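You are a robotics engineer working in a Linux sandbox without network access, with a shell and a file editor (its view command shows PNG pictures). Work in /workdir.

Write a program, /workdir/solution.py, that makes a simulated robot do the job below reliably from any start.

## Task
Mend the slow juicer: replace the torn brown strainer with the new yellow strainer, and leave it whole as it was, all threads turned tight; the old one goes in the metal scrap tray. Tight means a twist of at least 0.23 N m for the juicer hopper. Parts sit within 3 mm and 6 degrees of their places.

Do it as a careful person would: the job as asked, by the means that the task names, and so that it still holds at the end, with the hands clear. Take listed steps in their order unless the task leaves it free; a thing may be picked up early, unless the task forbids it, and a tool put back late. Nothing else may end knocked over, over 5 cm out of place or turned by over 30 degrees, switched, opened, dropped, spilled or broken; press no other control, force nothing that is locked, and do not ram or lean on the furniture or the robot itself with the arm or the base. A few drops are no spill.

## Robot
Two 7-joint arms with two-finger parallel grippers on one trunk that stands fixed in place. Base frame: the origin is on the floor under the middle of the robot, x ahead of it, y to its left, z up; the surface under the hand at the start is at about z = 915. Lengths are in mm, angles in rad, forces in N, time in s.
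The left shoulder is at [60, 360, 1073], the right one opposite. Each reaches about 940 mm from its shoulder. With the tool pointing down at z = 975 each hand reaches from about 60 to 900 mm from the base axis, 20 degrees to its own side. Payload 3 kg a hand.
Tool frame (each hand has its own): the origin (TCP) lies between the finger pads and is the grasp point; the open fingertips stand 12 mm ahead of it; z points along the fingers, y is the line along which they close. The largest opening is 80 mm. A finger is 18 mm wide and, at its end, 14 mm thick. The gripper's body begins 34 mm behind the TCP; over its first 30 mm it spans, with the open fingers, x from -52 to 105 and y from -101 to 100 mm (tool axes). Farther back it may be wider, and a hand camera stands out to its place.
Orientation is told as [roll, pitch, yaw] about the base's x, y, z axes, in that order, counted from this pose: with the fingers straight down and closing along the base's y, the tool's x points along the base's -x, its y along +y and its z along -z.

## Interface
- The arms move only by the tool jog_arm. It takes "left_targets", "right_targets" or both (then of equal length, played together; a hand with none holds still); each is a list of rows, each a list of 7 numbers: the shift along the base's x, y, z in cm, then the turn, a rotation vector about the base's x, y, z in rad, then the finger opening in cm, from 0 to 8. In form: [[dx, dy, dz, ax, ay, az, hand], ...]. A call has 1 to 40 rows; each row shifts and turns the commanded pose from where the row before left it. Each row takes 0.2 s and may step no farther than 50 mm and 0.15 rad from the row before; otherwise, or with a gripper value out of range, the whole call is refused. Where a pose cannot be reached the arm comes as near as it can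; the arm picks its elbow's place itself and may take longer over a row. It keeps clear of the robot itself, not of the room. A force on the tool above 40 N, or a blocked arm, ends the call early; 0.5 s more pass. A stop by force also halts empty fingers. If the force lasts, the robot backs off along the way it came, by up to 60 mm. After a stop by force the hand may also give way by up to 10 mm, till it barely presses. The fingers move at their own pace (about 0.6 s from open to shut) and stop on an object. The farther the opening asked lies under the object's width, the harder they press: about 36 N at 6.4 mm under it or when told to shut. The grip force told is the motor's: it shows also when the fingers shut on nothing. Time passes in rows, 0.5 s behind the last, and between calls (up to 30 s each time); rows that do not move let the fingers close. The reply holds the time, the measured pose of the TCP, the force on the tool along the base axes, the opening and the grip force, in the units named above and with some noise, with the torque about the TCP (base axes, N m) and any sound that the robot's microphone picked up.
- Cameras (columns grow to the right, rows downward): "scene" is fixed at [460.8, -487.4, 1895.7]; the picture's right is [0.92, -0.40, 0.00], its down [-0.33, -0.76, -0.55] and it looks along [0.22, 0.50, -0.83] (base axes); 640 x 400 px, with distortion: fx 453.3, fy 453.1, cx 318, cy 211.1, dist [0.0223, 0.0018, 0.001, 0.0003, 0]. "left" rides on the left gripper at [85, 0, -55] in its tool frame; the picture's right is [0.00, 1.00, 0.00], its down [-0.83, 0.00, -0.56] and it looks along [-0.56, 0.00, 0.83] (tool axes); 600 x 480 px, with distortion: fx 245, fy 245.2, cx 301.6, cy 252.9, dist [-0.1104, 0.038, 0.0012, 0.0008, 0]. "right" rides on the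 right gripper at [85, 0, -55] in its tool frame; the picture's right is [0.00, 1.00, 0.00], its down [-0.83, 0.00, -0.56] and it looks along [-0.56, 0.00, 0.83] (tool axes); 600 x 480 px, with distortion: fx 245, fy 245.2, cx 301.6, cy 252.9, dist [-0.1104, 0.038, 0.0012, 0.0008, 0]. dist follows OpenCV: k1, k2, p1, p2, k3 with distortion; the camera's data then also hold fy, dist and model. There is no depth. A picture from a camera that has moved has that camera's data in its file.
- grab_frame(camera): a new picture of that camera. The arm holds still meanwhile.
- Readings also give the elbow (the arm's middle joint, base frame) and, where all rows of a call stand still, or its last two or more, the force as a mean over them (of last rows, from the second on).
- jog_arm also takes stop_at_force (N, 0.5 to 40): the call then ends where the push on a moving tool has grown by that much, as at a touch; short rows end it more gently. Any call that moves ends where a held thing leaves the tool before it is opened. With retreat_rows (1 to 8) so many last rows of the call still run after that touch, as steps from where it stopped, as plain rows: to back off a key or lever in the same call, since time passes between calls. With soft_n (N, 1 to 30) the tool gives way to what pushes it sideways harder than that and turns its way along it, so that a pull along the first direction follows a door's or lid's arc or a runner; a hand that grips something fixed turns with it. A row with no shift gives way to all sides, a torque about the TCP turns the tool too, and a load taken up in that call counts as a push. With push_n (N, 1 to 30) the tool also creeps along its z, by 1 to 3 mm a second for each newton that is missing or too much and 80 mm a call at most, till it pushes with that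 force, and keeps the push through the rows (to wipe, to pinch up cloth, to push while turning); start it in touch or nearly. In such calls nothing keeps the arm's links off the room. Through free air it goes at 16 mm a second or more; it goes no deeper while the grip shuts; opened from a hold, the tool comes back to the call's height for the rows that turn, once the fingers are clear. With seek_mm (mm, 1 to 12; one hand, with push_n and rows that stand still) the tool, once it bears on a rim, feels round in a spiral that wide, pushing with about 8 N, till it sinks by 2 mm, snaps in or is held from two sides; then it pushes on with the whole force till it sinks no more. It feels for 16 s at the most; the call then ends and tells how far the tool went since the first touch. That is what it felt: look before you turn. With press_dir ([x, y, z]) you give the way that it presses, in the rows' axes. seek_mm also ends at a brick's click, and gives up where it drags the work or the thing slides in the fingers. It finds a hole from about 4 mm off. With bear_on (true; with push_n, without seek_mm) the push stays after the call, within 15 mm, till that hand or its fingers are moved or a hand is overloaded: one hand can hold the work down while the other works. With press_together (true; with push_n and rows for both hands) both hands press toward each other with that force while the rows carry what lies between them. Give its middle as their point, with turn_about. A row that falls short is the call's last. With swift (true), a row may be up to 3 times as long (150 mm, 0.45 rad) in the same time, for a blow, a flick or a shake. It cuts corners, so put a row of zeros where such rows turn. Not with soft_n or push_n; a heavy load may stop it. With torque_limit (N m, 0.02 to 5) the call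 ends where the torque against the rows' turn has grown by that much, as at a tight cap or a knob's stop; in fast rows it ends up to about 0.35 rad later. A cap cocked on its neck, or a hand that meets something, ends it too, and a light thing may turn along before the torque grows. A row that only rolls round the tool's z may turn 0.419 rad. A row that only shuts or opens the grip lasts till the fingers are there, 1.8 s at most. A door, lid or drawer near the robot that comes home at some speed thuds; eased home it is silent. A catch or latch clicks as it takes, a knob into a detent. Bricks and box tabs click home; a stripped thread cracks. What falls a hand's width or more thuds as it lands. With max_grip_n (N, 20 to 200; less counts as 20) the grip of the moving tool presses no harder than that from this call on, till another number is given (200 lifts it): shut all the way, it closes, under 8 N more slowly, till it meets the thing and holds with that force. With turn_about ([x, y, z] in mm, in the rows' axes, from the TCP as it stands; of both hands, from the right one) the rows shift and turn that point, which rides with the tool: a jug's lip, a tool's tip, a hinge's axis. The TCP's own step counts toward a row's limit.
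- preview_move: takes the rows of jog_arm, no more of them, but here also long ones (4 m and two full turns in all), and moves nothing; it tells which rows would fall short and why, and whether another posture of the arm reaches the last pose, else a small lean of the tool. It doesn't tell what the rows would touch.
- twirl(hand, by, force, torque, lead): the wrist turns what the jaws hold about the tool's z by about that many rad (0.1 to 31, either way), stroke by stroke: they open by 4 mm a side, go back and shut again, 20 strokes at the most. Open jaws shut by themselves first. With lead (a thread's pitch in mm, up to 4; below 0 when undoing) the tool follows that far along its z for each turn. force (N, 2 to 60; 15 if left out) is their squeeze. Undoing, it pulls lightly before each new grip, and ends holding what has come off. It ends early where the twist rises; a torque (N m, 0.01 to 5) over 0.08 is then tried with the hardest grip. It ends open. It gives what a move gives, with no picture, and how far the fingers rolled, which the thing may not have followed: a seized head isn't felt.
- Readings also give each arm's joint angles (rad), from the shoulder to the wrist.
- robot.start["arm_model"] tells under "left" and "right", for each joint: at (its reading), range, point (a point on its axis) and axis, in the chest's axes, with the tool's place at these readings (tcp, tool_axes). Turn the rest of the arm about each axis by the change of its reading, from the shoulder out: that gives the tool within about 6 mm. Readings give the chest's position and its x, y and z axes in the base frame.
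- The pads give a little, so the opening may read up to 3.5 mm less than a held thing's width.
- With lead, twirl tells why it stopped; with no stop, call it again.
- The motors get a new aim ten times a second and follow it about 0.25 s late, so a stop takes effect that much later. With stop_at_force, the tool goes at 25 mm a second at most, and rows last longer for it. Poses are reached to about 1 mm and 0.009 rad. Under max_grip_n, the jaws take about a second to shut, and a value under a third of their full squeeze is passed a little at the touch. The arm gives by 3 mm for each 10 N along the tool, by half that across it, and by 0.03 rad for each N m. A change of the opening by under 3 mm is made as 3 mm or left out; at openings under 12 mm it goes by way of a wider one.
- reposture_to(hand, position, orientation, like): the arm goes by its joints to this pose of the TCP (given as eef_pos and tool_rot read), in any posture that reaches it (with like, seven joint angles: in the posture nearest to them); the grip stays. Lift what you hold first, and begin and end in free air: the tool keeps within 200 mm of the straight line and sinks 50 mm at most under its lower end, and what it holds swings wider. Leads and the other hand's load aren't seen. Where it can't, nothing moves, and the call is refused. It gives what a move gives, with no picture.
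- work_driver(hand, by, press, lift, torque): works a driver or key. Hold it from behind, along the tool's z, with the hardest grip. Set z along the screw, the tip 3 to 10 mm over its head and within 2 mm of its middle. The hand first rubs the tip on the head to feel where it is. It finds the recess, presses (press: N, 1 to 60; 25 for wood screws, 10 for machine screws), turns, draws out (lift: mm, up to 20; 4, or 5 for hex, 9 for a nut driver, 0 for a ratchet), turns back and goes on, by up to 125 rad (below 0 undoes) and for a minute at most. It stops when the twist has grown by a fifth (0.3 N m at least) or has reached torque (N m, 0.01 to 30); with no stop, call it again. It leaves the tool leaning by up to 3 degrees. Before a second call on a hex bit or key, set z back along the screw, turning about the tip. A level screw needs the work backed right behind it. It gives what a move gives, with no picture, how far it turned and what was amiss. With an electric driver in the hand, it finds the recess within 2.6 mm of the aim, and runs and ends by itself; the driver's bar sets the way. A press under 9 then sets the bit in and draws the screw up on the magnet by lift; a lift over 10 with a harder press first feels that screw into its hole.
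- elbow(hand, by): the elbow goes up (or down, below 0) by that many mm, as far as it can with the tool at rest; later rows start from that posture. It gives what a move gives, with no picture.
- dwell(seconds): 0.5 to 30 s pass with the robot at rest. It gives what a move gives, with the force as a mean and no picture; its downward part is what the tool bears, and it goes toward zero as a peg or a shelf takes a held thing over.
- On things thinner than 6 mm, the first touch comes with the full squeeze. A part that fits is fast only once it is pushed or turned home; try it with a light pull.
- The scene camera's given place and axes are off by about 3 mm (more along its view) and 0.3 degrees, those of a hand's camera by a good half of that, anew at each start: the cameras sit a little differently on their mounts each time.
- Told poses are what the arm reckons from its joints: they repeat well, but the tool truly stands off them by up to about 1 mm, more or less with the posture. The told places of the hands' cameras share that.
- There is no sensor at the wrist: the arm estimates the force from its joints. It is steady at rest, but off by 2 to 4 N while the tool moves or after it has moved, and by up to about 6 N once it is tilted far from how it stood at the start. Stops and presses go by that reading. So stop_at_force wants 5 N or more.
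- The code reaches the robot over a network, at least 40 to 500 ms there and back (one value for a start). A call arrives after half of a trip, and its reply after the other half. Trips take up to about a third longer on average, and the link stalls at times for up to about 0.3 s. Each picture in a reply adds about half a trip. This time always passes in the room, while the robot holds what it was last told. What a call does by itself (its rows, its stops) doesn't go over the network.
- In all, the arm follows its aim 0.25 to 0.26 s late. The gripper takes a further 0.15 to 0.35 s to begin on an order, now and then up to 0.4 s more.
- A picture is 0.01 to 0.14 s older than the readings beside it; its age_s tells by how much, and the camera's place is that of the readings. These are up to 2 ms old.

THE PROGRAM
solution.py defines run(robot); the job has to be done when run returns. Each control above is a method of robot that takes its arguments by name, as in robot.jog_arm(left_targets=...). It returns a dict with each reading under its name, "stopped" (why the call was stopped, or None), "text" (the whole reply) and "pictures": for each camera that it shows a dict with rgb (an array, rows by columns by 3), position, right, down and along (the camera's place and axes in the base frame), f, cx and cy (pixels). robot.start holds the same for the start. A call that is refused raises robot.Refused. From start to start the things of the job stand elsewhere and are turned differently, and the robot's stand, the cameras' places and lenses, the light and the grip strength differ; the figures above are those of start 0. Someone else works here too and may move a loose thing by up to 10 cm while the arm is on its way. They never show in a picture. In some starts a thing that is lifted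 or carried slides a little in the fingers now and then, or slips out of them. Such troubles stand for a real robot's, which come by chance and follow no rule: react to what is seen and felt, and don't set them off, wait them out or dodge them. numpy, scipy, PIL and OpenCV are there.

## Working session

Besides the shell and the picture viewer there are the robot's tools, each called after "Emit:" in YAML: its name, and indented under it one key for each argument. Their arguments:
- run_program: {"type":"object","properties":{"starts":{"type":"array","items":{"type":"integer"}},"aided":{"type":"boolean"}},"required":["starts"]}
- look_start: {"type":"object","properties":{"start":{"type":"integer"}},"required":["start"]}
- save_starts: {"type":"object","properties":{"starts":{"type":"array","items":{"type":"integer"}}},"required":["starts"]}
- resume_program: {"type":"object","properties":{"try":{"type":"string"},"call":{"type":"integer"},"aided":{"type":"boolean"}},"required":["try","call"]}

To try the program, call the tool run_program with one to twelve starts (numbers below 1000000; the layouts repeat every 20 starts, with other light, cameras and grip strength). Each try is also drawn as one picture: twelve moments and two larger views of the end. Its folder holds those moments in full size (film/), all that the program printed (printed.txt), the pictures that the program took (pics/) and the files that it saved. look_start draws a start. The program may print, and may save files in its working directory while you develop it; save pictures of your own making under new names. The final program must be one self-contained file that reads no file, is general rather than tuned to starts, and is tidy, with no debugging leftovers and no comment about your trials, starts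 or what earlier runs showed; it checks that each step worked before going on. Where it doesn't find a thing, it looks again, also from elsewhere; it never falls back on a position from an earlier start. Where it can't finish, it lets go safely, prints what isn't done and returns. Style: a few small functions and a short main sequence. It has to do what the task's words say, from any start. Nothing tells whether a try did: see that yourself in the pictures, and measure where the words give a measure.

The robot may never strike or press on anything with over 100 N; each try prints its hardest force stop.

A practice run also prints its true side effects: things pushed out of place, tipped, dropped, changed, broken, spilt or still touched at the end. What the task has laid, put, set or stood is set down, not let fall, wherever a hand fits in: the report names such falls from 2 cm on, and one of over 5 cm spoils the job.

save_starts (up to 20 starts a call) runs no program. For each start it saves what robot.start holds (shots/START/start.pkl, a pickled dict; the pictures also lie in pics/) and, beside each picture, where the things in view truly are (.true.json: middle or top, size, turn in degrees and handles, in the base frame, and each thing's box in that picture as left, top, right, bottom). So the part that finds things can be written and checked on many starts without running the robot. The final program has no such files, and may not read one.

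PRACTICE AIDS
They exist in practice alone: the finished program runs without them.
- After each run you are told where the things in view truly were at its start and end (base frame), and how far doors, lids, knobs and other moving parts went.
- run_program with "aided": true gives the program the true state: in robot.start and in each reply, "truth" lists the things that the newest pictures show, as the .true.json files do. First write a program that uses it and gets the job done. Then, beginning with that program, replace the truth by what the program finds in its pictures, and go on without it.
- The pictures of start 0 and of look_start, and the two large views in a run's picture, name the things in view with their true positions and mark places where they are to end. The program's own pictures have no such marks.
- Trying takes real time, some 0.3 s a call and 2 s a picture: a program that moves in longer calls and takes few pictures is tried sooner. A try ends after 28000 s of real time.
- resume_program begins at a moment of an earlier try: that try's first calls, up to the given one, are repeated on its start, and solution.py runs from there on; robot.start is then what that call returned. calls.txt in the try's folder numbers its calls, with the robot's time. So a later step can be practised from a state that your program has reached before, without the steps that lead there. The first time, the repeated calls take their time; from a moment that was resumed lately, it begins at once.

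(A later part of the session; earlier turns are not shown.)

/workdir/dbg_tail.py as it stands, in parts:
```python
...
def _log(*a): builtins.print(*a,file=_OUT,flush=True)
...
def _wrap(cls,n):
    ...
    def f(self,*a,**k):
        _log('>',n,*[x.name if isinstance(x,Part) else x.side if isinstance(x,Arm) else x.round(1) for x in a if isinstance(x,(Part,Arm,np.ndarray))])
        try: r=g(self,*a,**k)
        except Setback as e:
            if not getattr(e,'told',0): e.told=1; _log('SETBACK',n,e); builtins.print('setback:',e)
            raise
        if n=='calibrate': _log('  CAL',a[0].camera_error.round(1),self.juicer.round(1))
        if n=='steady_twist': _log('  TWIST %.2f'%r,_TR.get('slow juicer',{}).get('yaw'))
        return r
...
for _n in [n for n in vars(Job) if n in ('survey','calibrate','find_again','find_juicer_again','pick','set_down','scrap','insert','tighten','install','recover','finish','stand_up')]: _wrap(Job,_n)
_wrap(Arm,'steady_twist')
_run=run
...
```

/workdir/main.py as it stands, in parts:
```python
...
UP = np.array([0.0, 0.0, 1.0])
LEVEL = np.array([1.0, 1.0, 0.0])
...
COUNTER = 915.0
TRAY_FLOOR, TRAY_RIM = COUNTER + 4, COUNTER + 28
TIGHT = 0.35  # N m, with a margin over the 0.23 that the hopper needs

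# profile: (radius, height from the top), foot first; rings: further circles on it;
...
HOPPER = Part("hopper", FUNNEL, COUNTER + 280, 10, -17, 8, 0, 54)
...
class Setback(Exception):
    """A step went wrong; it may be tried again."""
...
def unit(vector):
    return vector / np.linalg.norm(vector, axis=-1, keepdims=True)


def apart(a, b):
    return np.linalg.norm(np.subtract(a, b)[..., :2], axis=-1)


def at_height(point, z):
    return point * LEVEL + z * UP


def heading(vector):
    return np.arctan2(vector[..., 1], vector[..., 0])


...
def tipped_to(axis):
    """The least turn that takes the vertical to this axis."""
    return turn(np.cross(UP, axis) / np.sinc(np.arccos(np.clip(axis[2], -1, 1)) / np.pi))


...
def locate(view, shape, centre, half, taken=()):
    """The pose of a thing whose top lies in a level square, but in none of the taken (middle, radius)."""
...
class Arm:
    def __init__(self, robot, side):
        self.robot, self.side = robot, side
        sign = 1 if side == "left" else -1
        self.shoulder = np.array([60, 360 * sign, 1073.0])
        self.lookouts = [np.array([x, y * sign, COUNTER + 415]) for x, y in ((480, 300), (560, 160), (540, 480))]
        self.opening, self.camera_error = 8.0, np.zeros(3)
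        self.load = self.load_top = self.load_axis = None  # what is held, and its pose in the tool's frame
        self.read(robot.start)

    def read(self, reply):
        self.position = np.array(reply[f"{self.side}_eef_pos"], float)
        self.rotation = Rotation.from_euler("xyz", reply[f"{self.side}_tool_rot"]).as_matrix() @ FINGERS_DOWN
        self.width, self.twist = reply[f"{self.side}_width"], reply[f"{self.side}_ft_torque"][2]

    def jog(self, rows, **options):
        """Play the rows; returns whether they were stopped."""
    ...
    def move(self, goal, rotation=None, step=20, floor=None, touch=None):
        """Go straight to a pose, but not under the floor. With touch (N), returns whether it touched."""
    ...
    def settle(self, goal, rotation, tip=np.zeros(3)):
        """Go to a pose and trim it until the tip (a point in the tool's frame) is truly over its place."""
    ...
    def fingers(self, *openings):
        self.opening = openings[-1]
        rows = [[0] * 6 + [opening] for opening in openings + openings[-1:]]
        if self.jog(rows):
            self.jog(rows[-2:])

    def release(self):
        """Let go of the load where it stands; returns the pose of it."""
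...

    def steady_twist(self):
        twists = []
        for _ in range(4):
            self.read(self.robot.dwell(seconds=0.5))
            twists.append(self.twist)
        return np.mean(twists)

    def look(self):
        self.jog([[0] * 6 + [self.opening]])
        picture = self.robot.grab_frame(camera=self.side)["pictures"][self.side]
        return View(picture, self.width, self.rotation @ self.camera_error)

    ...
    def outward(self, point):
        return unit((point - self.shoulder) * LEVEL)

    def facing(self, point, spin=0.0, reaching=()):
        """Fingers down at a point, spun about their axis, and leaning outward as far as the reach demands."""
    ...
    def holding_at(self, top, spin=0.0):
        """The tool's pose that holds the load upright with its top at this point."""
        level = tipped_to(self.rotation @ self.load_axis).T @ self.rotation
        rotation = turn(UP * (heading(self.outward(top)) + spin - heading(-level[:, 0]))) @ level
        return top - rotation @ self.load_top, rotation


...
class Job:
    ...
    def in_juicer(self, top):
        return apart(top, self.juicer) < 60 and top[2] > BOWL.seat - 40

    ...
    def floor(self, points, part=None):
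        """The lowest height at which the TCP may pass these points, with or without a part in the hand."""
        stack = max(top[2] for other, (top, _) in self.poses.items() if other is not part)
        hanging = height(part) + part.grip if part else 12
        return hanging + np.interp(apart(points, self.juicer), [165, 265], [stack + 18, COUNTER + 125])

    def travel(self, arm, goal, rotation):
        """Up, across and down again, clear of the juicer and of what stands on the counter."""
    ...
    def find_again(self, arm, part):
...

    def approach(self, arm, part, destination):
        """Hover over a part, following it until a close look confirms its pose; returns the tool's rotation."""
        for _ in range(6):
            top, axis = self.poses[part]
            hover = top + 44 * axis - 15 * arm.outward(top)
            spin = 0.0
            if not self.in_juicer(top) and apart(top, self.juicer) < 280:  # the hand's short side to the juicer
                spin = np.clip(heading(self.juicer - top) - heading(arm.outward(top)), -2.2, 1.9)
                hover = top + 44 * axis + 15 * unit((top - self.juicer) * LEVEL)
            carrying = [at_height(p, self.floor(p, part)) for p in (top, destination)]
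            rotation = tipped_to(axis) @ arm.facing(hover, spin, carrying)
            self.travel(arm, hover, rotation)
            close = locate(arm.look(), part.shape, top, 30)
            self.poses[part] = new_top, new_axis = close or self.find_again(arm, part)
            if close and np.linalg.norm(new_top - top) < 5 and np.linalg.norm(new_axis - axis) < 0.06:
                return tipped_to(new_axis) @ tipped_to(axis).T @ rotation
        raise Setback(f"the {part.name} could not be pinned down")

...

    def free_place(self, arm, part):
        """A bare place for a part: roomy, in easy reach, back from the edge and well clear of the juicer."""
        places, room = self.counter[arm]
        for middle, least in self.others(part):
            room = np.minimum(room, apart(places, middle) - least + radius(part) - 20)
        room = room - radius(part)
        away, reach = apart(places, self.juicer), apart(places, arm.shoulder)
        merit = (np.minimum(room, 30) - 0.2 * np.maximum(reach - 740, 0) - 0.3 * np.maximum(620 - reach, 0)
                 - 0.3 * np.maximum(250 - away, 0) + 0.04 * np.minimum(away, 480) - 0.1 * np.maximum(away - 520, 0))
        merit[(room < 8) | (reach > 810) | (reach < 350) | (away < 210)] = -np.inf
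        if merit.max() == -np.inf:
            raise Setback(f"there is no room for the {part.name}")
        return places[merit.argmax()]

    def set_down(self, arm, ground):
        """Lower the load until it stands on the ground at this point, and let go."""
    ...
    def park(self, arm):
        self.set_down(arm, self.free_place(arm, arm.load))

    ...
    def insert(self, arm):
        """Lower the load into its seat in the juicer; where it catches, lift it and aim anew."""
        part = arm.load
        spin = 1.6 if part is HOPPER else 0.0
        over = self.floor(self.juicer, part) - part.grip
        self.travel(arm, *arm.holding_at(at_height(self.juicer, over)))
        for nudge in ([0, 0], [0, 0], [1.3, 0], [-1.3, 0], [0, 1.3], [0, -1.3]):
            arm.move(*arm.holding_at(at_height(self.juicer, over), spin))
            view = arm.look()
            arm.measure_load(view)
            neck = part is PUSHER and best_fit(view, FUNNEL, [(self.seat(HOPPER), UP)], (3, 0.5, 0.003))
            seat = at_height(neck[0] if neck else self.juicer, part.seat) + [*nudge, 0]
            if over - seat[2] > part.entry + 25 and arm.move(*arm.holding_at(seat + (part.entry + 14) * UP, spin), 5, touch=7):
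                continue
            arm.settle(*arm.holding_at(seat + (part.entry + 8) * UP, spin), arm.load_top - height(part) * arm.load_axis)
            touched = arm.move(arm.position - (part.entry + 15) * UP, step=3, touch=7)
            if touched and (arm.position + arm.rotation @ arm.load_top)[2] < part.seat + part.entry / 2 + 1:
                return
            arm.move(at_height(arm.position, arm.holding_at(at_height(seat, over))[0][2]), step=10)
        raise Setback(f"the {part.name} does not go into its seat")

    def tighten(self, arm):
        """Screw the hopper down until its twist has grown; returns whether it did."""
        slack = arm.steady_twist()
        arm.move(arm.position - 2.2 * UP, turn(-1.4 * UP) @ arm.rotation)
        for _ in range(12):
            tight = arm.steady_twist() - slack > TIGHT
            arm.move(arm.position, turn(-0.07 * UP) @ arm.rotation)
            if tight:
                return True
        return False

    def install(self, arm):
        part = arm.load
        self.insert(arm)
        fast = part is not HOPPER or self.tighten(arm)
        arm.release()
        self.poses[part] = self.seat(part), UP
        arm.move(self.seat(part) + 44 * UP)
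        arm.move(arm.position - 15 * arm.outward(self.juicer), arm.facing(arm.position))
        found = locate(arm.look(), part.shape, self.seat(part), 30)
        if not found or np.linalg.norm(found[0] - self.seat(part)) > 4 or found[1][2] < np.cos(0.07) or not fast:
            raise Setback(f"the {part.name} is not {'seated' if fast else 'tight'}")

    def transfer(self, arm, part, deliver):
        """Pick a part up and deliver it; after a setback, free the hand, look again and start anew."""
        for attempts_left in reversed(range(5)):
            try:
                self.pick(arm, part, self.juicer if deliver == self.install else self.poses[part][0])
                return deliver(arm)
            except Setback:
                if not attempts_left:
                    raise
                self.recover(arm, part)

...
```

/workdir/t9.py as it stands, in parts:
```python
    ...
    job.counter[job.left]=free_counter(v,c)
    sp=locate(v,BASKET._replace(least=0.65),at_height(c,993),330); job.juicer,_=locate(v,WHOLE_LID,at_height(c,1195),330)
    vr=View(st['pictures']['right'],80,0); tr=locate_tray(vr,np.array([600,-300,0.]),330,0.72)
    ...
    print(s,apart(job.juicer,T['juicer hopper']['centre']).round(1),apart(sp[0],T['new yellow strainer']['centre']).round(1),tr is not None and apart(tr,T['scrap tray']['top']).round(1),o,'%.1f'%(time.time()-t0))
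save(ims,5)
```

```bash
cd /workdir; python - <<'E'
s=open('main.py').read()
def rep(a,b,n=1):
    global s
    assert s.count(a)==n,(a,s.count(a))
    s=s.replace(a,b)
def between(a,b,new):
    global s
    i=s.index(a); j=s.index(b,i); s=s[:i]+new+s[j:]
rep("TIGHT = 0.35  # N m, with a margin over the 0.23 that the hopper needs\n",
    "TIGHT = 0.4  # N m, with a margin over the 0.23 that the hopper needs\nTHREAD_TURN, THREAD_RISE = 1.6, 1.45  # the hopper's thread: its length in rad, and mm per rad\n")
rep("""        sign = 1 if side == "left" else -1
        self.shoulder = np.array([60, 360 * sign, 1073.0])
        self.lookouts = [np.array([x, y * sign, COUNTER + 415])""","""        self.sign = 1 if side == "left" else -1
        self.shoulder = np.array([60, 360 * self.sign, 1073.0])
        self.lookouts = [np.array([x, y * self.sign, COUNTER + 415])""")
rep("""        self.load = self.load_top = self.load_axis = None  # what is held, and its pose in the tool's frame
""","""        self.load = self.load_top = self.load_axis = None  # what is held, and its pose in the tool's frame
        self.spin, self.rest = 0.0, None  # how the hand was spun to take it, and where it may be put down
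""")
between("    def steady_twist","    def look(self)",'''    def screw(self, angle, sink=0.0):
        """Aim that much lower, then turn along the hopper's thread; returns the twist felt."""
        count = 1 + int(abs(angle) / 0.12)
        self.jog([[0, 0, -sink / 10, 0, 0, 0, self.opening]]
                 + [[0, 0, THREAD_RISE * angle / count / 10, 0, 0, angle / count, self.opening]] * count)
        return self.twist

''')
rep("heading(self.outward(top)) + spin - heading","heading(self.outward(top)) + self.spin + spin - heading")
between("    def approach","    def free_place",'''    def approach(self, arm, part):
        """Hover over a part, following it until a close look confirms its pose; returns the tool's rotation."""
        for _ in range(6):
            top, axis = self.poses[part]
            arm.rest = self.free_place(arm, part) if self.in_juicer(top) else at_height(top, COUNTER)
            ahead = arm.outward(top)
            if not self.in_juicer(top) and apart(top, self.juicer) < 230:  # the hand's short side to the juicer
                ahead = unit((self.juicer - top) * LEVEL)
            spin = (arm.sign * (heading(ahead) - heading(arm.outward(top))) + 4.2) % (2 * np.pi) - 4.2
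            arm.spin = arm.sign * np.clip(spin, -3.1, 0.4)
            hover = top + 44 * axis - 15 * ahead
            route = [at_height(p, self.floor(p, part)) for p in np.linspace(self.juicer, arm.rest, 20)]
            rotation = tipped_to(axis) @ arm.facing(hover, arm.spin, route)
            self.travel(arm, hover, rotation)
            close = locate(arm.look(), part.shape, top, 30)
            self.poses[part] = new_top, new_axis = close or self.find_again(arm, part)
            if close and np.linalg.norm(new_top - top) < 5 and np.linalg.norm(new_axis - axis) < 0.06:
                return tipped_to(new_axis) @ tipped_to(axis).T @ rotation
        raise Setback(f"the {part.name} could not be pinned down")

    def pick(self, arm, part):
        arm.fingers(part.loose)
        rotation = self.approach(arm, part)
        top, axis = self.poses[part]
        arm.settle(top + 22 * axis, rotation)
        arm.move(top + part.grip * axis, step=4, touch=10)
        if np.linalg.norm(top + part.grip * axis - arm.position) > 3:
            raise Setback(f"the fingers met something on their way to the {part.name}")
        arm.fingers(part.firm)
        if abs(arm.width - part.width) > 3:
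            raise Setback(f"the fingers missed the {part.name}")
        del self.poses[part]
        arm.load, arm.load_axis = part, axis @ arm.rotation
        arm.load_top = (top - arm.position) @ arm.rotation * [1, 0, 1]  # the fingers have centred it
        if part is HOPPER and self.in_juicer(top):
            arm.screw(0.2, sink=4)  # pressed down, the juicer stays put while the thread comes loose
            arm.screw(THREAD_TURN, sink=-4)
        if arm.move(arm.position + (part.entry + 5 if self.in_juicer(top) else 15) * UP, step=5, touch=15):
            self.poses[part] = arm.release()
            raise Setback(f"the {part.name} did not come free")

''')
rep("(away < 210)","(away < 240)")
rep("0.3 * np.maximum(250 - away, 0) + ","")
rep("""np.maximum(620 - reach, 0)
                 - 0.04""","""np.maximum(620 - reach, 0)
                 + 0.04""")
rep("self.set_down(arm, self.free_place(arm, arm.load))","self.set_down(arm, arm.rest)")
rep("spin = 1.6 if part is HOPPER else 0.0","spin = THREAD_TURN if part is HOPPER else 0.0")
between("    def tighten","    def install",'''    def tighten(self, arm):
        """Press the hopper down and screw it on until two readings show the twist; returns whether they did."""
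        arm.screw(-THREAD_TURN, sink=5)
        twists = [arm.screw(-0.06)]
        for _ in range(6):
            twists.append(arm.screw(-0.06))
            if np.mean(twists[-2:]) > TIGHT:
                return True
        return False

''')
rep("self.pick(arm, part, self.juicer if deliver == self.install else self.poses[part][0])","self.pick(arm, part)")
open('main.py','w').write(s)
d=open('dbg_tail.py').read()
d=d.replace("if n=='steady_twist'","if n=='screw'").replace("_wrap(Arm,'steady_twist')","_wrap(Arm,'screw')").replace("        _log('>',n,","        if n!='screw': _log('>',n,")
open('dbg_tail.py','w').write(d)
E
sed -i 's/^save(ims,5)/save([cv2.resize(i,None,fx=.6,fy=.6,interpolation=cv2.INTER_AREA) for i in ims],5)/' t9.py
sed -i 's/sp=locate(v,BASKET._replace(least=0.65),at_height(c,993),330); job.juicer,_=locate(v,WHOLE_LID,at_height(c,1195),330)/sp=(np.array(T["new yellow strainer"]["centre"])+36*UP,UP); job.juicer=np.array(T["juicer hopper"]["centre"])/; s/tr=locate_tray.*/tr=None/' t9.py
python t9.py | cut -d' ' -f1,5-; cat main.py dbg_tail.py > solution.py
```

```text
0 [[778, 538], [798, 394], [790, 254]] 0.1
1 [[702, 570], [790, 458], [798, 318]] 0.1
2 [[722, 570], [794, 446], [798, 306]] 0.1
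3 [[702, 582], [790, 470], [798, 330]] 0.1
4 [[702, 566], [794, 454], [798, 314]] 0.1
5 [[750, 630], [786, 490], [798, 350]] 0.1
6 [[754, 514], [798, 378], [790, 238]] 0.1
7 [[746, 506], [818, 218], [798, 426]] 0.1
8 [[750, 498], [838, 386], [790, 254]] 0.1
9 [[754, 518], [798, 382], [790, 242]] 0.1
10 [[750, 526], [794, 234], [794, 442]] 0.1
11 [[754, 514], [798, 378], [790, 238]] 0.1
12 [[742, 494], [798, 362], [786, 222]] 0.1
13 [[754, 530], [818, 402], [794, 262]] 0.1
14 [[778, 526], [822, 390], [790, 254]] 0.1
15 [[754, 514], [798, 378], [790, 238]] 0.1
16 [[774, 526], [826, 394], [790, 258]] 0.1
17 [[750, 510], [798, 374], [786, 234]] 0.1
18 [[722, 558], [794, 434], [662, 486]] 0.1
19 [[746, 494], [798, 362], [786, 222]] 0.1
```

Emit:
run_program:
  starts: [7,30,20,26,38,34,42,43,45,49,53,56]
  aided: true

```text
start 7: the program ran to its end; ended at 359 s after 202 calls; force stops 0; side effects: none; picture: runs/021_start7/film.png
truly, at the start (base frame, mm): slow juicer middle [656.0, 33.0, 1017.0], turned -157.0 degrees; new yellow strainer middle [658.0, 331.0, 960.0], turned 12.0 degrees; juicer pusher middle [657.0, 34.0, 1180.0], turned -157.0 degrees; juicer hopper middle [657.0, 34.0, 1152.0], turned -157.0 degrees; torn brown strainer middle [657.0, 34.0, 1082.0], turned -157.0 degrees; scrap tray top [568.0, -210.0, 919.0], turned -65.0 degrees
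truly, at the end (base frame, mm): slow juicer middle [656.0, 31.0, 1017.0], turned -164.0 degrees; new yellow strainer middle [657.0, 31.0, 1082.0], turned -21.0 degrees; juicer pusher middle [656.0, 31.0, 1180.0], turned -158.0 degrees; juicer hopper middle [657.0, 32.0, 1152.0], turned -163.0 degrees; torn brown strainer middle [566.0, -209.0, 955.0], turned -179.0 degrees; scrap tray top [568.0, -210.0, 919.0], turned -65.0 degrees; metal scrap tray middle [568.0, -210.0, 929.0], turned -65.0 degrees; small white board middle [621.0, 333.0, 919.0], turned -94.0 degrees
truly, parts that move: salad spinner lid turns from 0 (shut) to 100 (open) degrees: -0 at the start, -0 to -0 on the way, -0 at the end; hand coffee mill grounds drawer slides from 0 (shut) to 75 (open) mm: 0 at the start, 0 to 0 on the way, 0 at the end; salad spinner basket turns from 0 (shut) to 90 (open) degrees: 0 at the start, 0 to 0 on the way, 0 at the end; salad spinner crank turns from 0 (shut) to 360 (open) degrees: -0 at the start, -0 to -0 on the way, -0 at the end

start 30: the program ran to its end; ended at 368 s after 198 calls; force stops 0; side effects: none; picture: runs/021_start30/film.png
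truly, at the start (base frame, mm): slow juicer middle [616.0, 63.0, 1017.0], turned -95.0 degrees; new yellow strainer middle [633.0, 348.0, 960.0], turned 28.0 degrees; juicer pusher middle [616.0, 65.0, 1180.0], turned -95.0 degrees; juicer hopper middle [616.0, 65.0, 1152.0], turned -95.0 degrees; torn brown strainer middle [616.0, 65.0, 1082.0], turned -95.0 degrees; scrap tray top [541.0, -207.0, 919.0], turned -88.0 degrees
truly, at the end (base frame, mm): slow juicer middle [616.0, 65.0, 1017.0], turned -103.0 degrees; new yellow strainer middle [616.0, 67.0, 1082.0], turned -7.0 degrees; juicer pusher middle [615.0, 67.0, 1180.0], turned -95.0 degrees; juicer hopper middle [616.0, 67.0, 1152.0], turned -102.0 degrees; torn brown strainer middle [538.0, -207.0, 955.0], turned -106.0 degrees; scrap tray top [541.0, -207.0, 919.0], turned -88.0 degrees; metal scrap tray middle [541.0, -207.0, 929.0], turned -88.0 degrees; small white board middle [609.0, 325.0, 919.0], turned -83.0 degrees
truly, parts that move: hand coffee mill crank turns from 0 (shut) to 360 (open) degrees: 0 at the start, 0 to 0 on the way, 0 at the end; salad spinner lid turns from 0 (shut) to 100 (open) degrees: -0 at the start, -0 to -0 on the way, -0 at the end; hand coffee mill grounds drawer slides from 0 (shut) to 75 (open) mm: 0 at the start, 0 to 0 on the way, 0 at the end; salad spinner basket turns from 0 (shut) to 90 (open) degrees: 0 at the start, 0 to 0 on the way, 0 at the end; salad spinner crank turns from 0 (shut) to 360 (open) degrees: -0 at the start, -0 to -0 on the way, -0 at the end

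start 20: the program ran to its end; ended at 373 s after 218 calls; force stops 0; side effects: none; picture: runs/021_start20/film.png
truly, at the start (base frame, mm): slow juicer middle [605.0, 88.0, 1017.0], turned -73.0 degrees; new yellow strainer middle [564.0, 348.0, 960.0], turned -91.0 degrees; juicer pusher middle [605.0, 89.0, 1180.0], turned -73.0 degrees; juicer hopper middle [605.0, 89.0, 1152.0], turned -73.0 degrees; torn brown strainer middle [605.0, 89.0, 1082.0], turned -73.0 degrees; scrap tray top [569.0, -218.0, 919.0], turned -122.0 degrees
truly, at the end (base frame, mm): slow juicer middle [607.0, 87.0, 1017.0], turned -80.0 degrees; new yellow strainer middle [606.0, 88.0, 1082.0], turned -123.0 degrees; juicer pusher middle [606.0, 89.0, 1180.0], turned -73.0 degrees; juicer hopper middle [606.0, 88.0, 1152.0], turned -76.0 degrees; torn brown strainer middle [571.0, -218.0, 955.0], turned -97.0 degrees; scrap tray top [569.0, -218.0, 919.0], turned -122.0 degrees; small white board middle [564.0, 348.0, 919.0], turned -91.0 degrees; metal scrap tray middle [569.0, -218.0, 929.0], turned -122.0 degrees
truly, parts that move: hand coffee mill crank turns from 0 (shut) to 360 (open) degrees: 0 at the start, 0 to 0 on the way, 0 at the end; salad spinner lid turns from 0 (shut) to 100 (open) degrees: -0 at the start, -0 to -0 on the way, -0 at the end; hand coffee mill grounds drawer slides from 0 (shut) to 75 (open) mm: 0 at the start, 0 to 0 on the way, 0 at the end; salad spinner basket turns from 0 (shut) to 90 (open) degrees: 0 at the start, 0 to 0 on the way, 0 at the end; salad spinner crank turns from 0 (shut) to 360 (open) degrees: -0 at the start, -0 to -0 on the way, -0 at the end
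setback: the hopper slipped out of the fingers

start 26: the program ran to its end; ended at 347 s after 192 calls; force stops 0; side effects: none; picture: runs/021_start26/film.png
truly, at the start (base frame, mm): slow juicer middle [571.0, 69.0, 1017.0], turned -86.0 degrees; new yellow strainer middle [564.0, 298.0, 960.0], turned -22.0 degrees; juicer pusher middle [570.0, 70.0, 1180.0], turned -86.0 degrees; juicer hopper middle [570.0, 70.0, 1152.0], turned -86.0 degrees; torn brown strainer middle [570.0, 70.0, 1082.0], turned -86.0 degrees; scrap tray top [553.0, -182.0, 919.0], turned -113.0 degrees
truly, at the end (base frame, mm): slow juicer middle [614.0, 132.0, 1017.0], turned -103.0 degrees; new yellow strainer middle [615.0, 133.0, 1082.0], turned -75.0 degrees; juicer auger middle [613.0, 133.0, 1092.0], turned -124.0 degrees; juicer pusher middle [755.0, 519.0, 955.0], turned -43.0 degrees; juicer hopper middle [688.0, 402.0, 962.0], turned -47.0 degrees; torn brown strainer middle [550.0, -181.0, 955.0], turned -106.0 degrees; scrap tray top [553.0, -182.0, 919.0], turned -113.0 degrees; small white board middle [566.0, 337.0, 919.0], turned -56.0 degrees; metal scrap tray middle [553.0, -182.0, 929.0], turned -113.0 degrees
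truly, parts that move: salad spinner lid turns from 0 (shut) to 100 (open) degrees: -0 at the start, -0 to -0 on the way, -0 at the end; hand coffee mill grounds drawer slides from 0 (shut) to 75 (open) mm: 0 at the start, 0 to 0 on the way, 0 at the end; salad spinner basket turns from 0 (shut) to 90 (open) degrees: 0 at the start, 0 to 0 on the way, 0 at the end; salad spinner crank turns from 0 (shut) to 360 (open) degrees: -0 at the start, -0 to -0 on the way, -0 at the end
setback: the left hand did not get where it was sent
setback: the left hand did not get where it was sent
Stopped because the left hand did not get where it was sent. Not done: fit the hopper; fit the pusher.

start 38: the program ran to its end; ended at 368 s after 195 calls; force stops 0; side effects: none; picture: runs/021_start38/film.png
truly, at the start (base frame, mm): slow juicer middle [545.0, 109.0, 1017.0], turned -98.0 degrees; new yellow strainer middle [563.0, 317.0, 960.0], turned 59.0 degrees; juicer pusher middle [545.0, 110.0, 1180.0], turned -98.0 degrees; juicer hopper middle [545.0, 110.0, 1152.0], turned -98.0 degrees; scrap tray top [499.0, -180.0, 919.0], turned -87.0 degrees; metal scrap tray middle [499.0, -180.0, 929.0], turned -87.0 degrees
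truly, at the end (base frame, mm): slow juicer middle [545.0, 109.0, 1017.0], turned -98.0 degrees; new yellow strainer middle [545.0, 110.0, 1082.0], turned 30.0 degrees; juicer pusher middle [545.0, 109.0, 1180.0], turned -98.0 degrees; juicer hopper middle [545.0, 110.0, 1152.0], turned -97.0 degrees; torn brown strainer middle [496.0, -183.0, 955.0], turned -120.0 degrees; scrap tray top [499.0, -180.0, 919.0], turned -87.0 degrees; small white board middle [524.0, 351.0, 919.0], turned -66.0 degrees; metal scrap tray middle [499.0, -180.0, 929.0], turned -87.0 degrees
truly, parts that move: salad spinner lid turns from 0 (shut) to 100 (open) degrees: -0 at the start, -0 to -0 on the way, -0 at the end; salad spinner basket turns from 0 (shut) to 90 (open) degrees: 0 at the start, 0 to 0 on the way, 0 at the end; salad spinner crank turns from 0 (shut) to 360 (open) degrees: -0 at the start, -0 to -0 on the way, -0 at the end; hand coffee mill grounds drawer slides from 0 (shut) to 75 (open) mm: 0 at the start, 0 to 0 on the way, 0 at the end

start 34: the program ran to its end; ended at 398 s after 193 calls; force stops 0; side effects: none; picture: runs/021_start34/film.png
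truly, at the start (base frame, mm): slow juicer middle [601.0, 96.0, 1017.0], turned -82.0 degrees; new yellow strainer middle [587.0, 399.0, 960.0], turned 153.0 degrees; juicer pusher middle [601.0, 97.0, 1180.0], turned -82.0 degrees; juicer hopper middle [601.0, 97.0, 1152.0], turned -82.0 degrees; torn brown strainer middle [601.0, 97.0, 1082.0], turned -82.0 degrees; scrap tray top [566.0, -234.0, 919.0], turned -62.0 degrees
truly, at the end (base frame, mm): slow juicer middle [602.0, 97.0, 1017.0], turned -84.0 degrees; new yellow strainer middle [602.0, 99.0, 1082.0], turned 122.0 degrees; juicer pusher middle [601.0, 98.0, 1180.0], turned -82.0 degrees; juicer hopper middle [602.0, 98.0, 1152.0], turned -82.0 degrees; torn brown strainer middle [565.0, -234.0, 955.0], turned -109.0 degrees; scrap tray top [566.0, -234.0, 919.0], turned -62.0 degrees; metal scrap tray middle [566.0, -234.0, 929.0], turned -62.0 degrees; small white board middle [633.0, 365.0, 919.0], turned -90.0 degrees
truly, parts that move: hand coffee mill crank turns from 0 (shut) to 360 (open) degrees: 0 at the start, 0 to 0 on the way, 0 at the end; hand coffee mill grounds drawer slides from 0 (shut) to 75 (open) mm: 0 at the start, 0 to 0 on the way, 0 at the end; salad spinner lid turns from 0 (shut) to 100 (open) degrees: -0 at the start, -0 to -0 on the way, -0 at the end; salad spinner basket turns from 0 (shut) to 90 (open) degrees: 0 at the start, 0 to 0 on the way, 0 at the end; salad spinner crank turns from 0 (shut) to 360 (open) degrees: -0 at the start, -0 to -0 on the way, -0 at the end

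start 42: the program ran to its end; ended at 344 s after 207 calls; force stops 0; side effects: none; picture: runs/021_start42/film.png
truly, at the start (base frame, mm): slow juicer middle [523.0, 130.0, 1017.0], turned -95.0 degrees; new yellow strainer middle [553.0, 457.0, 958.0], turned -150.0 degrees; juicer pusher middle [523.0, 132.0, 1180.0], turned -95.0 degrees; juicer hopper middle [523.0, 132.0, 1152.0], turned -95.0 degrees; torn brown strainer middle [523.0, 132.0, 1082.0], turned -95.0 degrees; scrap tray top [516.0, -132.0, 919.0], turned -113.0 degrees
truly, at the end (base frame, mm): slow juicer middle [522.0, 131.0, 1017.0], turned -97.0 degrees; new yellow strainer middle [521.0, 132.0, 1082.0], turned 170.0 degrees; juicer pusher middle [522.0, 132.0, 1180.0], turned -91.0 degrees; juicer hopper middle [522.0, 132.0, 1152.0], turned -95.0 degrees; torn brown strainer middle [517.0, -133.0, 955.0], turned -115.0 degrees; scrap tray top [516.0, -132.0, 919.0], turned -113.0 degrees; small white board middle [573.0, 361.0, 919.0], turned -106.0 degrees; metal scrap tray middle [516.0, -132.0, 929.0], turned -113.0 degrees
truly, parts that move: hand coffee mill crank turns from 0 (shut) to 360 (open) degrees: 0 at the start, 0 to 0 on the way, 0 at the end; salad spinner lid turns from 0 (shut) to 100 (open) degrees: -0 at the start, -0 to -0 on the way, -0 at the end; hand coffee mill grounds drawer slides from 0 (shut) to 75 (open) mm: 0 at the start, 0 to 0 on the way, 0 at the end; salad spinner basket turns from 0 (shut) to 90 (open) degrees: 0 at the start, 0 to 0 on the way, 0 at the end; salad spinner crank turns from 0 (shut) to 360 (open) degrees: -0 at the start, -0 to -0 on the way, -0 at the end

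start 43: the program ran to its end; ended at 356 s after 194 calls; force stops 0; side effects: none; picture: runs/021_start43/film.png
truly, at the start (base frame, mm): slow juicer middle [549.0, 123.0, 1017.0], turned -111.0 degrees; new yellow strainer middle [491.0, 418.0, 960.0], turned -142.0 degrees; juicer pusher middle [550.0, 124.0, 1180.0], turned -111.0 degrees; juicer hopper middle [550.0, 124.0, 1152.0], turned -111.0 degrees; torn brown strainer middle [550.0, 124.0, 1082.0], turned -111.0 degrees; scrap tray top [528.0, -194.0, 919.0], turned -122.0 degrees
truly, at the end (base frame, mm): slow juicer middle [552.0, 123.0, 1017.0], turned -114.0 degrees; new yellow strainer middle [553.0, 124.0, 1082.0], turned -179.0 degrees; juicer pusher middle [553.0, 124.0, 1180.0], turned -110.0 degrees; juicer hopper middle [553.0, 124.0, 1152.0], turned -113.0 degrees; torn brown strainer middle [524.0, -197.0, 955.0], turned -149.0 degrees; scrap tray top [527.0, -194.0, 919.0], turned -122.0 degrees; small white board middle [555.0, 373.0, 919.0], turned -64.0 degrees; metal scrap tray middle [527.0, -194.0, 929.0], turned -122.0 degrees
truly, parts that move: salad spinner lid turns from 0 (shut) to 100 (open) degrees: -0 at the start, -0 to -0 on the way, -0 at the end; hand coffee mill grounds drawer slides from 0 (shut) to 75 (open) mm: 0 at the start, 0 to 0 on the way, 0 at the end; salad spinner basket turns from 0 (shut) to 90 (open) degrees: 0 at the start, 0 to 0 on the way, 0 at the end; salad spinner crank turns from 0 (shut) to 360 (open) degrees: -0 at the start, -0 to -0 on the way, -0 at the end

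start 45: the program ran to its end; ended at 375 s after 202 calls; force stops 0; side effects: none; picture: runs/021_start45/film.png
truly, at the start (base frame, mm): slow juicer middle [585.0, 153.0, 1017.0], turned -83.0 degrees; new yellow strainer middle [576.0, 370.0, 960.0], turned 167.0 degrees; juicer pusher middle [585.0, 154.0, 1180.0], turned -83.0 degrees; juicer hopper middle [585.0, 154.0, 1152.0], turned -83.0 degrees; torn brown strainer middle [585.0, 154.0, 1082.0], turned -83.0 degrees; scrap tray top [553.0, -108.0, 919.0], turned -72.0 degrees; small white board middle [589.0, 420.0, 919.0], turned -55.0 degrees
truly, at the end (base frame, mm): slow juicer middle [586.0, 153.0, 1017.0], turned -86.0 degrees; new yellow strainer middle [587.0, 154.0, 1082.0], turned 140.0 degrees; juicer pusher middle [586.0, 154.0, 1180.0], turned -93.0 degrees; juicer hopper middle [586.0, 154.0, 1152.0], turned -85.0 degrees; torn brown strainer middle [551.0, -111.0, 955.0], turned -100.0 degrees; scrap tray top [553.0, -108.0, 919.0], turned -72.0 degrees; small white board middle [589.0, 420.0, 919.0], turned -55.0 degrees
truly, parts that move: salad spinner lid turns from 0 (shut) to 100 (open) degrees: -0 at the start, -0 to -0 on the way, -0 at the end; hand coffee mill crank turns from 0 (shut) to 360 (open) degrees: 0 at the start, 0 to 0 on the way, 0 at the end; salad spinner basket turns from 0 (shut) to 90 (open) degrees: 0 at the start, 0 to 0 on the way, 0 at the end; salad spinner crank turns from 0 (shut) to 360 (open) degrees: -0 at the start, -0 to -0 on the way, -0 at the end; hand coffee mill grounds drawer slides from 0 (shut) to 75 (open) mm: 0 at the start, 0 to 0 on the way, 0 at the end

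start 49: the program ran to its end; ended at 349 s after 201 calls; force stops 0; side effects: none; picture: runs/021_start49/film.png
truly, at the start (base frame, mm): slow juicer middle [636.0, 50.0, 1017.0], turned -94.0 degrees; new yellow strainer middle [533.0, 268.0, 957.0], turned 161.0 degrees; juicer pusher middle [636.0, 51.0, 1180.0], turned -94.0 degrees; juicer hopper middle [636.0, 51.0, 1152.0], turned -94.0 degrees; torn brown strainer middle [636.0, 51.0, 1082.0], turned -94.0 degrees; scrap tray top [595.0, -249.0, 919.0], turned -98.0 degrees
truly, at the end (base frame, mm): slow juicer middle [637.0, 51.0, 1017.0], turned -95.0 degrees; new yellow strainer middle [636.0, 52.0, 1082.0], turned 145.0 degrees; juicer pusher middle [637.0, 52.0, 1180.0], turned -92.0 degrees; juicer hopper middle [637.0, 52.0, 1152.0], turned -93.0 degrees; torn brown strainer middle [592.0, -250.0, 955.0], turned -119.0 degrees; scrap tray top [595.0, -249.0, 919.0], turned -98.0 degrees; metal scrap tray middle [595.0, -249.0, 929.0], turned -98.0 degrees; small white board middle [613.0, 320.0, 919.0], turned -75.0 degrees
truly, parts that move: hand coffee mill crank turns from 0 (shut) to 360 (open) degrees: 0 at the start, 0 to 0 on the way, 0 at the end; salad spinner lid turns from 0 (shut) to 100 (open) degrees: -0 at the start, -0 to -0 on the way, -0 at the end; hand coffee mill grounds drawer slides from 0 (shut) to 75 (open) mm: 0 at the start, 0 to 0 on the way, 0 at the end; salad spinner basket turns from 0 (shut) to 90 (open) degrees: 0 at the start, 0 to 0 on the way, 0 at the end; salad spinner crank turns from 0 (shut) to 360 (open) degrees: -0 at the start, -0 to -0 on the way, -0 at the end

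start 53: the program ran to its end; ended at 371 s after 201 calls; force stops 0; side effects: none; picture: runs/021_start53/film.png
truly, at the start (base frame, mm): slow juicer middle [575.0, 84.0, 1017.0], turned -49.0 degrees; new yellow strainer middle [539.0, 371.0, 958.0], turned 137.0 degrees; juicer pusher middle [574.0, 85.0, 1180.0], turned -49.0 degrees; juicer hopper middle [574.0, 85.0, 1152.0], turned -49.0 degrees; torn brown strainer middle [574.0, 85.0, 1082.0], turned -49.0 degrees; scrap tray top [586.0, -237.0, 919.0], turned -65.0 degrees
truly, at the end (base frame, mm): slow juicer middle [574.0, 84.0, 1017.0], turned -50.0 degrees; new yellow strainer middle [573.0, 84.0, 1082.0], turned 116.0 degrees; juicer pusher middle [572.0, 85.0, 1180.0], turned -55.0 degrees; juicer hopper middle [573.0, 85.0, 1152.0], turned -50.0 degrees; torn brown strainer middle [584.0, -237.0, 955.0], turned -76.0 degrees; scrap tray top [586.0, -237.0, 919.0], turned -65.0 degrees; metal scrap tray middle [586.0, -237.0, 929.0], turned -65.0 degrees; small white board middle [621.0, 332.0, 919.0], turned -101.0 degrees
truly, parts that move: salad spinner lid turns from 0 (shut) to 100 (open) degrees: -0 at the start, -0 to -0 on the way, -0 at the end; hand coffee mill grounds drawer slides from 0 (shut) to 75 (open) mm: 0 at the start, 0 to 0 on the way, 0 at the end; salad spinner basket turns from 0 (shut) to 90 (open) degrees: 0 at the start, 0 to 0 on the way, 0 at the end; salad spinner crank turns from 0 (shut) to 360 (open) degrees: -0 at the start, -0 to -0 on the way, -0 at the end

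start 56: the program ran to its end; ended at 354 s after 195 calls; force stops 0; side effects: none; picture: runs/021_start56/film.png
truly, at the start (base frame, mm): slow juicer middle [592.0, 77.0, 1017.0], turned -107.0 degrees; new yellow strainer middle [543.0, 356.0, 957.0], turned 111.0 degrees; juicer pusher middle [592.0, 78.0, 1180.0], turned -107.0 degrees; juicer hopper middle [592.0, 78.0, 1152.0], turned -107.0 degrees; torn brown strainer middle [592.0, 78.0, 1082.0], turned -107.0 degrees; scrap tray top [547.0, -198.0, 919.0], turned -89.0 degrees; metal scrap tray middle [547.0, -198.0, 929.0], turned -89.0 degrees
truly, at the end (base frame, mm): slow juicer middle [588.0, 80.0, 1017.0], turned -114.0 degrees; new yellow strainer middle [588.0, 81.0, 1082.0], turned 78.0 degrees; juicer pusher middle [589.0, 82.0, 1180.0], turned -107.0 degrees; juicer hopper middle [589.0, 81.0, 1152.0], turned -114.0 degrees; torn brown strainer middle [547.0, -198.0, 955.0], turned -129.0 degrees; scrap tray top [547.0, -198.0, 919.0], turned -89.0 degrees; metal scrap tray middle [547.0, -198.0, 929.0], turned -89.0 degrees; small white board middle [635.0, 344.0, 919.0], turned -96.0 degrees
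truly, parts that move: hand coffee mill crank turns from 0 (shut) to 360 (open) degrees: 0 at the start, 0 to 0 on the way, 0 at the end; salad spinner lid turns from 0 (shut) to 100 (open) degrees: -0 at the start, -0 to -0 on the way, -0 at the end; salad spinner basket turns from 0 (shut) to 90 (open) degrees: 0 at the start, 0 to 0 on the way, 0 at the end; hand coffee mill grounds drawer slides from 0 (shut) to 75 (open) mm: 0 at the start, 0 to 0 on the way, 0 at the end; salad spinner crank turns from 0 (shut) to 360 (open) degrees: -0 at the start, -0 to -0 on the way, -0 at the end
```

```bash
cd /workdir; awk '/> pick left hopper/{n++} n>=2' runs/021_start26/out.txt | cut -c1-150 | sed 's/STOP in row/STOP/' | head -60; echo; grep -n -B12 -A22 SETBACK runs/021_start20/out.txt | cut -c1-170
```

```text
> pick left hopper
  154 l2 t=281.7 p=[555.7, 79.7, 1172.2] r=[-0.002, 0.0, -0.513] F=[0.6, 1.1, 0.3] Tz=-0.05 w=79.9  
  155 l20 t=286.4 p=[783.1, 381.7, 1052.5] r=[0.0, -0.002, 0.028] F=[-1.0, -0.8, 1.1] Tz=-0.13 w=79.9  
  156 l1 t=287.3 p=[784.5, 382.3, 1043.0] r=[0.0, -0.002, 0.028] F=[-0.6, -0.1, 1.0] Tz=-0.11 w=79.9  
  157 l1 t=288.2 p=[784.4, 382.2, 1043.3] r=[0.0, -0.002, 0.028] F=[-0.6, 0.1, 0.8] Tz=-0.11 w=79.9  
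  PIC 21
  FIT FUNNEL 0.81 [798.  383.2 999.9] [-0.1  0.2] err [0.1 0.1 0.4]
  159 l2 t=289.9 p=[797.7, 383.5, 1021.1] r=[0.0, 0.002, 0.035] F=[-0.7, 0.7, 0.7] Tz=-0.03 w=79.9  
  160 l10 t=292.6 p=[797.7, 383.3, 983.9] r=[0.0, 0.0, 0.033] F=[0.0, 1.0, 1.1] Tz=0.06 w=79.9  
  161 l2 t=294.7 p=[797.7, 383.2, 984.2] r=[0.0, 0.0, 0.033] F=[0.1, 1.0, 0.9] Tz=-0.04 w=54.0  
  162 l4 t=296.9 p=[797.7, 383.1, 1000.3] r=[0.0, -0.002, 0.033] F=[-0.8, 0.0, 3.9] Tz=-0.07 w=53.7  
> install left
> insert left
  163 l6 t=299.6 p=[797.7, 383.3, 1107.9] r=[0.0, 0.0, 0.033] F=[0.2, -0.7, -2.2] Tz=-0.08 w=53.5  
  164 l21 t=304.7 p=[568.7, 72.1, 1214.5] r=[0.005, 0.0, -0.511] F=[-0.5, 0.2, -1.3] Tz=0.05 w=53.5  
  165 l14 t=308.2 p=[569.0, 72.8, 1215.6] r=[0.0, 0.002, 1.077] F=[0.1, 0.5, -0.2] Tz=-0.06 w=53.5  
  166 l1 t=309.1 p=[568.9, 72.8, 1215.8] r=[0.0, 0.002, 1.077] F=[0.0, 0.1, -0.1] Tz=-0.07 w=53.5  
  PIC 22
  NOFIT FUNNEL 0.42 [ 568.9   73.9 1223.2] [-0.5 -1. ] err [-1.7 -0.3  7.7]
  168 l3 t=311.1 p=[569.2, 71.3, 1205.2] r=[0.0, 0.003, 1.087] F=[-0.2, 0.7, 3.7] Tz=-0.03 w=53.5  
  169 l1 t=312.0 p=[568.5, 73.4, 1203.4] r=[-0.017, 0.002, 1.092] F=[-0.2, 4.1, 13.8] Tz=0.18 w=53.7  
  170 l1 t=312.9 p=[566.8, 68.0, 1197.7] r=[0.003, 0.002, 1.087] F=[3.8, -6.7, 14.2] Tz=-0.01 w=53.7  
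  171 l1 t=313.8 p=[568.3, 71.2, 1197.8] r=[0.007, 0.004, 1.084] F=[3.8, -7.0, 15.1] Tz=0.0 w=53.5  
  172 l1 t=314.7 p=[568.3, 71.5, 1197.8] r=[0.005, 0.005, 1.084] F=[1.4, -7.4, 16.4] Tz=0.0 w=53.5  
  173 l9 t=316.1 p=[568.3, 70.0, 1197.4] r=[0.009, 0.003, 1.082] F=[1.0, -4.6, -0.4] Tz=0.03 w=53.5 STOP 3 (left hand): the force on the tool c
  174 l2 t=317.2 p=[569.0, 72.3, 1214.7] r=[0.007, 0.003, 1.084] F=[-0.1, 0.4, -1.1] Tz=-0.08 w=53.5  
  175 l1 t=318.1 p=[568.7, 71.2, 1215.8] r=[0.005, 0.004, 1.084] F=[-0.2, 0.7, -1.3] Tz=-0.15 w=53.5  
  176 l1 t=319.0 p=[568.7, 71.2, 1215.8] r=[0.005, 0.004, 1.084] F=[-0.1, 0.8, -1.2] Tz=-0.15 w=53.5  
  PIC 23
  NOFIT FUNNEL 0.36 [ 568.8   71.  1224.8] [0.8 0.5] err [-0.8 -0.4 10.3]
  178 l3 t=320.9 p=[567.9, 71.6, 1203.1] r=[-0.003, -0.003, 1.084] F=[0.8, -0.3, -0.3] Tz=-0.01 w=53.5  
  179 l1 t=321.9 p=[568.1, 70.4, 1200.3] r=[0.002, 0.004, 1.084] F=[0.2, -2.8, 5.3] Tz=0.03 w=53.5  
  180 l1 t=322.8 p=[568.1, 70.7, 1200.2] r=[0.0, 0.004, 1.084] F=[1.0, -5.4, 8.5] Tz=0.01 w=53.5  
  181 l1 t=323.7 p=[567.8, 71.3, 1197.4] r=[0.002, 0.005, 1.082] F=[-1.1, -5.9, 9.3] Tz=0.15 w=53.5  
  182 l1 t=324.6 p=[567.8, 71.7, 1197.4] r=[0.002, 0.005, 1.08] F=[-4.0, -6.2, 9.1] Tz=0.13 w=53.5  
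  183 l1 t=325.6 p=[568.3, 72.1, 1197.4] r=[0.004, 0.007, 1.081] F=[-5.2, -6.1, 9.4] Tz=0.12 w=53.5  
  184 l9 t=327.1 p=[568.7, 69.8, 1194.7] r=[-0.002, 0.001, 1.079] F=[-1.6, -3.4, -0.6] Tz=0.08 w=53.2 STOP 4 (left hand): the force on the tool
  185 l3 t=328.4 p=[569.3, 71.1, 1206.4] r=[-0.002, 0.007, 1.079] F=[0.3, -0.3, -26.2] Tz=-0.15 w=53.2  
SETBACK insert the left hand did not get where it was sent
> recover left hopper
> set_down left [798.7 382.4 915. ]
  186 l1 t=330.1 p=[569.2, 71.3, 1223.5] r=[0.0, 0.005, 1.08] F=[1.6, 0.2, -25.5] Tz=-0.06 w=53.2  
SETBACK set_down the left hand did not get where it was sent
> finish
> set_down left [798.7 382.4 915. ]
  187 l23 t=336.1 p=[798.6, 382.3, 1107.7] r=[-0.002, 0.0, 0.035] F=[0.2, -0.4, -0.8] Tz=-0.11 w=53.2  
  188 l5 t=337.8 p=[799.8, 382.0, 1018.9] r=[0.003, 0.002, 0.026] F=[1.1, 0.9, 10.5] Tz=-0.03 w=53.2  
  189 l14 t=339.2 p=[800.7, 381.9, 1017.5] r=[0.0, 0.002, 0.026] F=[0.3, 0.1, -0.1] Tz=0.01 w=53.2 STOP 4 (left hand): the force on the tool ch
  190 l2 t=340.8 p=[799.2, 382.1, 1017.7] r=[0.0, 0.002, 0.026] F=[0.0, 0.3, 0.2] Tz=0.09 w=79.9  
  191 l3 t=342.0 p=[798.9, 382.2, 1062.2] r=[0.0, 0.002, 0.026] F=[0.2, 0.3, -1.0] Tz=-0.11 w=79.9  
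  192 l22 t=347.2 p=[480.0, 300.8, 1331.1] r=[0.007, 0.0, 0.002] F=[0.0, -0.2, 0.3] Tz=-0.03 w=79.9  
END

200-  PIC 21
201-  FIT FUNNEL 0.80 [ 798.1  385.5 1000.1] [-0.2  0. ] err [-0.8 -1.6  0.6]
202-  156 l2 t=272.1 p=[798.3, 384.9, 1022.3] r=[0.004, -0.004, 0.036] F=[2.3, -0.5, -1.6] Tz=-0.01 w=80.0  
203-  157 l1 t=273.0 p=[797.8, 386.3, 1022.2] r=[0.004, -0.004, 0.036] F=[2.6, -1.3, -1.4] Tz=-0.02 w=80.0  
204-  158 l1 t=273.8 p=[798.3, 384.8, 1022.2] r=[0.004, -0.004, 0.036] F=[2.3, -1.0, -1.8] Tz=-0.01 w=80.0  
205-  159 l1 t=274.6 p=[798.1, 386.0, 1021.3] r=[0.004, -0.004, 0.036] F=[0.8, -0.8, -0.9] Tz=-0.02 w=80.0  
206-  160 l10 t=277.3 p=[797.9, 384.8, 983.6] r=[-0.003, 0.002, 0.036] F=[1.7, 0.5, 0.7] Tz=0.08 w=80.0  
207-  161 l2 t=279.2 p=[797.9, 384.9, 983.8] r=[-0.003, 0.0, 0.036] F=[1.5, 0.7, 0.4] Tz=0.09 w=53.6  
208-  162 l4 t=280.6 p=[798.2, 384.9, 999.0] r=[-0.003, 0.002, 0.036] F=[0.8, 0.4, -0.7] Tz=-0.13 w=53.6  
209-> install left
210-> insert left
211-  163 l6 t=282.4 p=[798.4, 384.2, 1099.4] r=[-0.004, -0.005, 0.037] F=[2.1, -1.3, 0.6] Tz=-0.08 w=0.0 STOP in row 6 (left hand): the held thing left the tool; the com
212:SETBACK insert the hopper slipped out of the fingers
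213-> recover left hopper
214-  164 l2 t=284.0 p=[798.2, 384.1, 1099.8] r=[-0.004, -0.005, 0.037] F=[2.2, -0.6, 1.8] Tz=-0.08 w=80.0  
215-  165 l1 t=284.9 p=[798.2, 384.1, 1099.6] r=[-0.004, -0.005, 0.037] F=[2.3, -0.5, 1.8] Tz=-0.07 w=80.0  
216-> find_again left hopper
217-  166 l3 t=286.1 p=[798.6, 384.9, 1149.5] r=[0.0, 0.0, 0.037] F=[2.7, -0.9, -0.6] Tz=-0.1 w=80.0  
218-  167 l1 t=286.9 p=[798.3, 384.6, 1149.8] r=[0.0, 0.0, 0.037] F=[2.4, -0.6, -0.2] Tz=-0.11 w=80.0  
219-  PIC 22
220-  FIT FUNNEL 0.78 [797.9 381.  999.6] [ 0.1 -0. ] err [-0.2 -1.   0.1]
221-> pick left hopper
222-  169 l2 t=292.4 p=[798.3, 384.6, 1149.8] r=[0.0, 0.0, 0.037] F=[2.6, -0.6, -0.2] Tz=-0.1 w=80.0  
223-  170 l6 t=294.3 p=[782.5, 380.0, 1044.3] r=[0.002, 0.0, 0.028] F=[0.7, 0.3, 0.7] Tz=0.07 w=80.0  
224-  171 l1 t=295.1 p=[782.5, 379.8, 1043.9] r=[0.0, 0.0, 0.028] F=[1.2, 0.5, -0.3] Tz=0.06 w=80.0  
225-  PIC 23
226-  FIT FUNNEL 0.80 [ 798.   381.  1000.1] [-0.2 -0. ] err [ 0.1 -1.   0.6]
227-  173 l2 t=296.7 p=[797.9, 381.3, 1022.4] r=[0.002, 0.002, 0.028] F=[2.3, -0.9, 0.5] Tz=0.07 w=80.0  
228-  174 l10 t=299.3 p=[797.7, 381.1, 982.6] r=[0.002, 0.002, 0.028] F=[3.0, -0.1, -0.2] Tz=0.13 w=80.0  
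229-  175 l2 t=301.2 p=[797.7, 381.2, 982.8] r=[0.002, 0.0, 0.028] F=[2.4, -0.2, 0.5] Tz=0.09 w=53.6  
230-  176 l4 t=302.7 p=[797.9, 381.4, 998.2] r=[0.002, 0.0, 0.028] F=[1.8, -0.7, -2.4] Tz=0.0 w=53.6  
231-> install left
232-> insert left
233-  177 l6 t=304.5 p=[797.5, 381.8, 1107.5] r=[0.002, 0.002, 0.028] F=[2.1, -0.9, -1.2] Tz=-0.08 w=53.6  
234-  178 l19 t=308.9 p=[606.3, 89.0, 1214.8] r=[0.002, -0.004, -0.466] F=[1.7, 0.8, -2.1] Tz=0.02 w=53.6  
```

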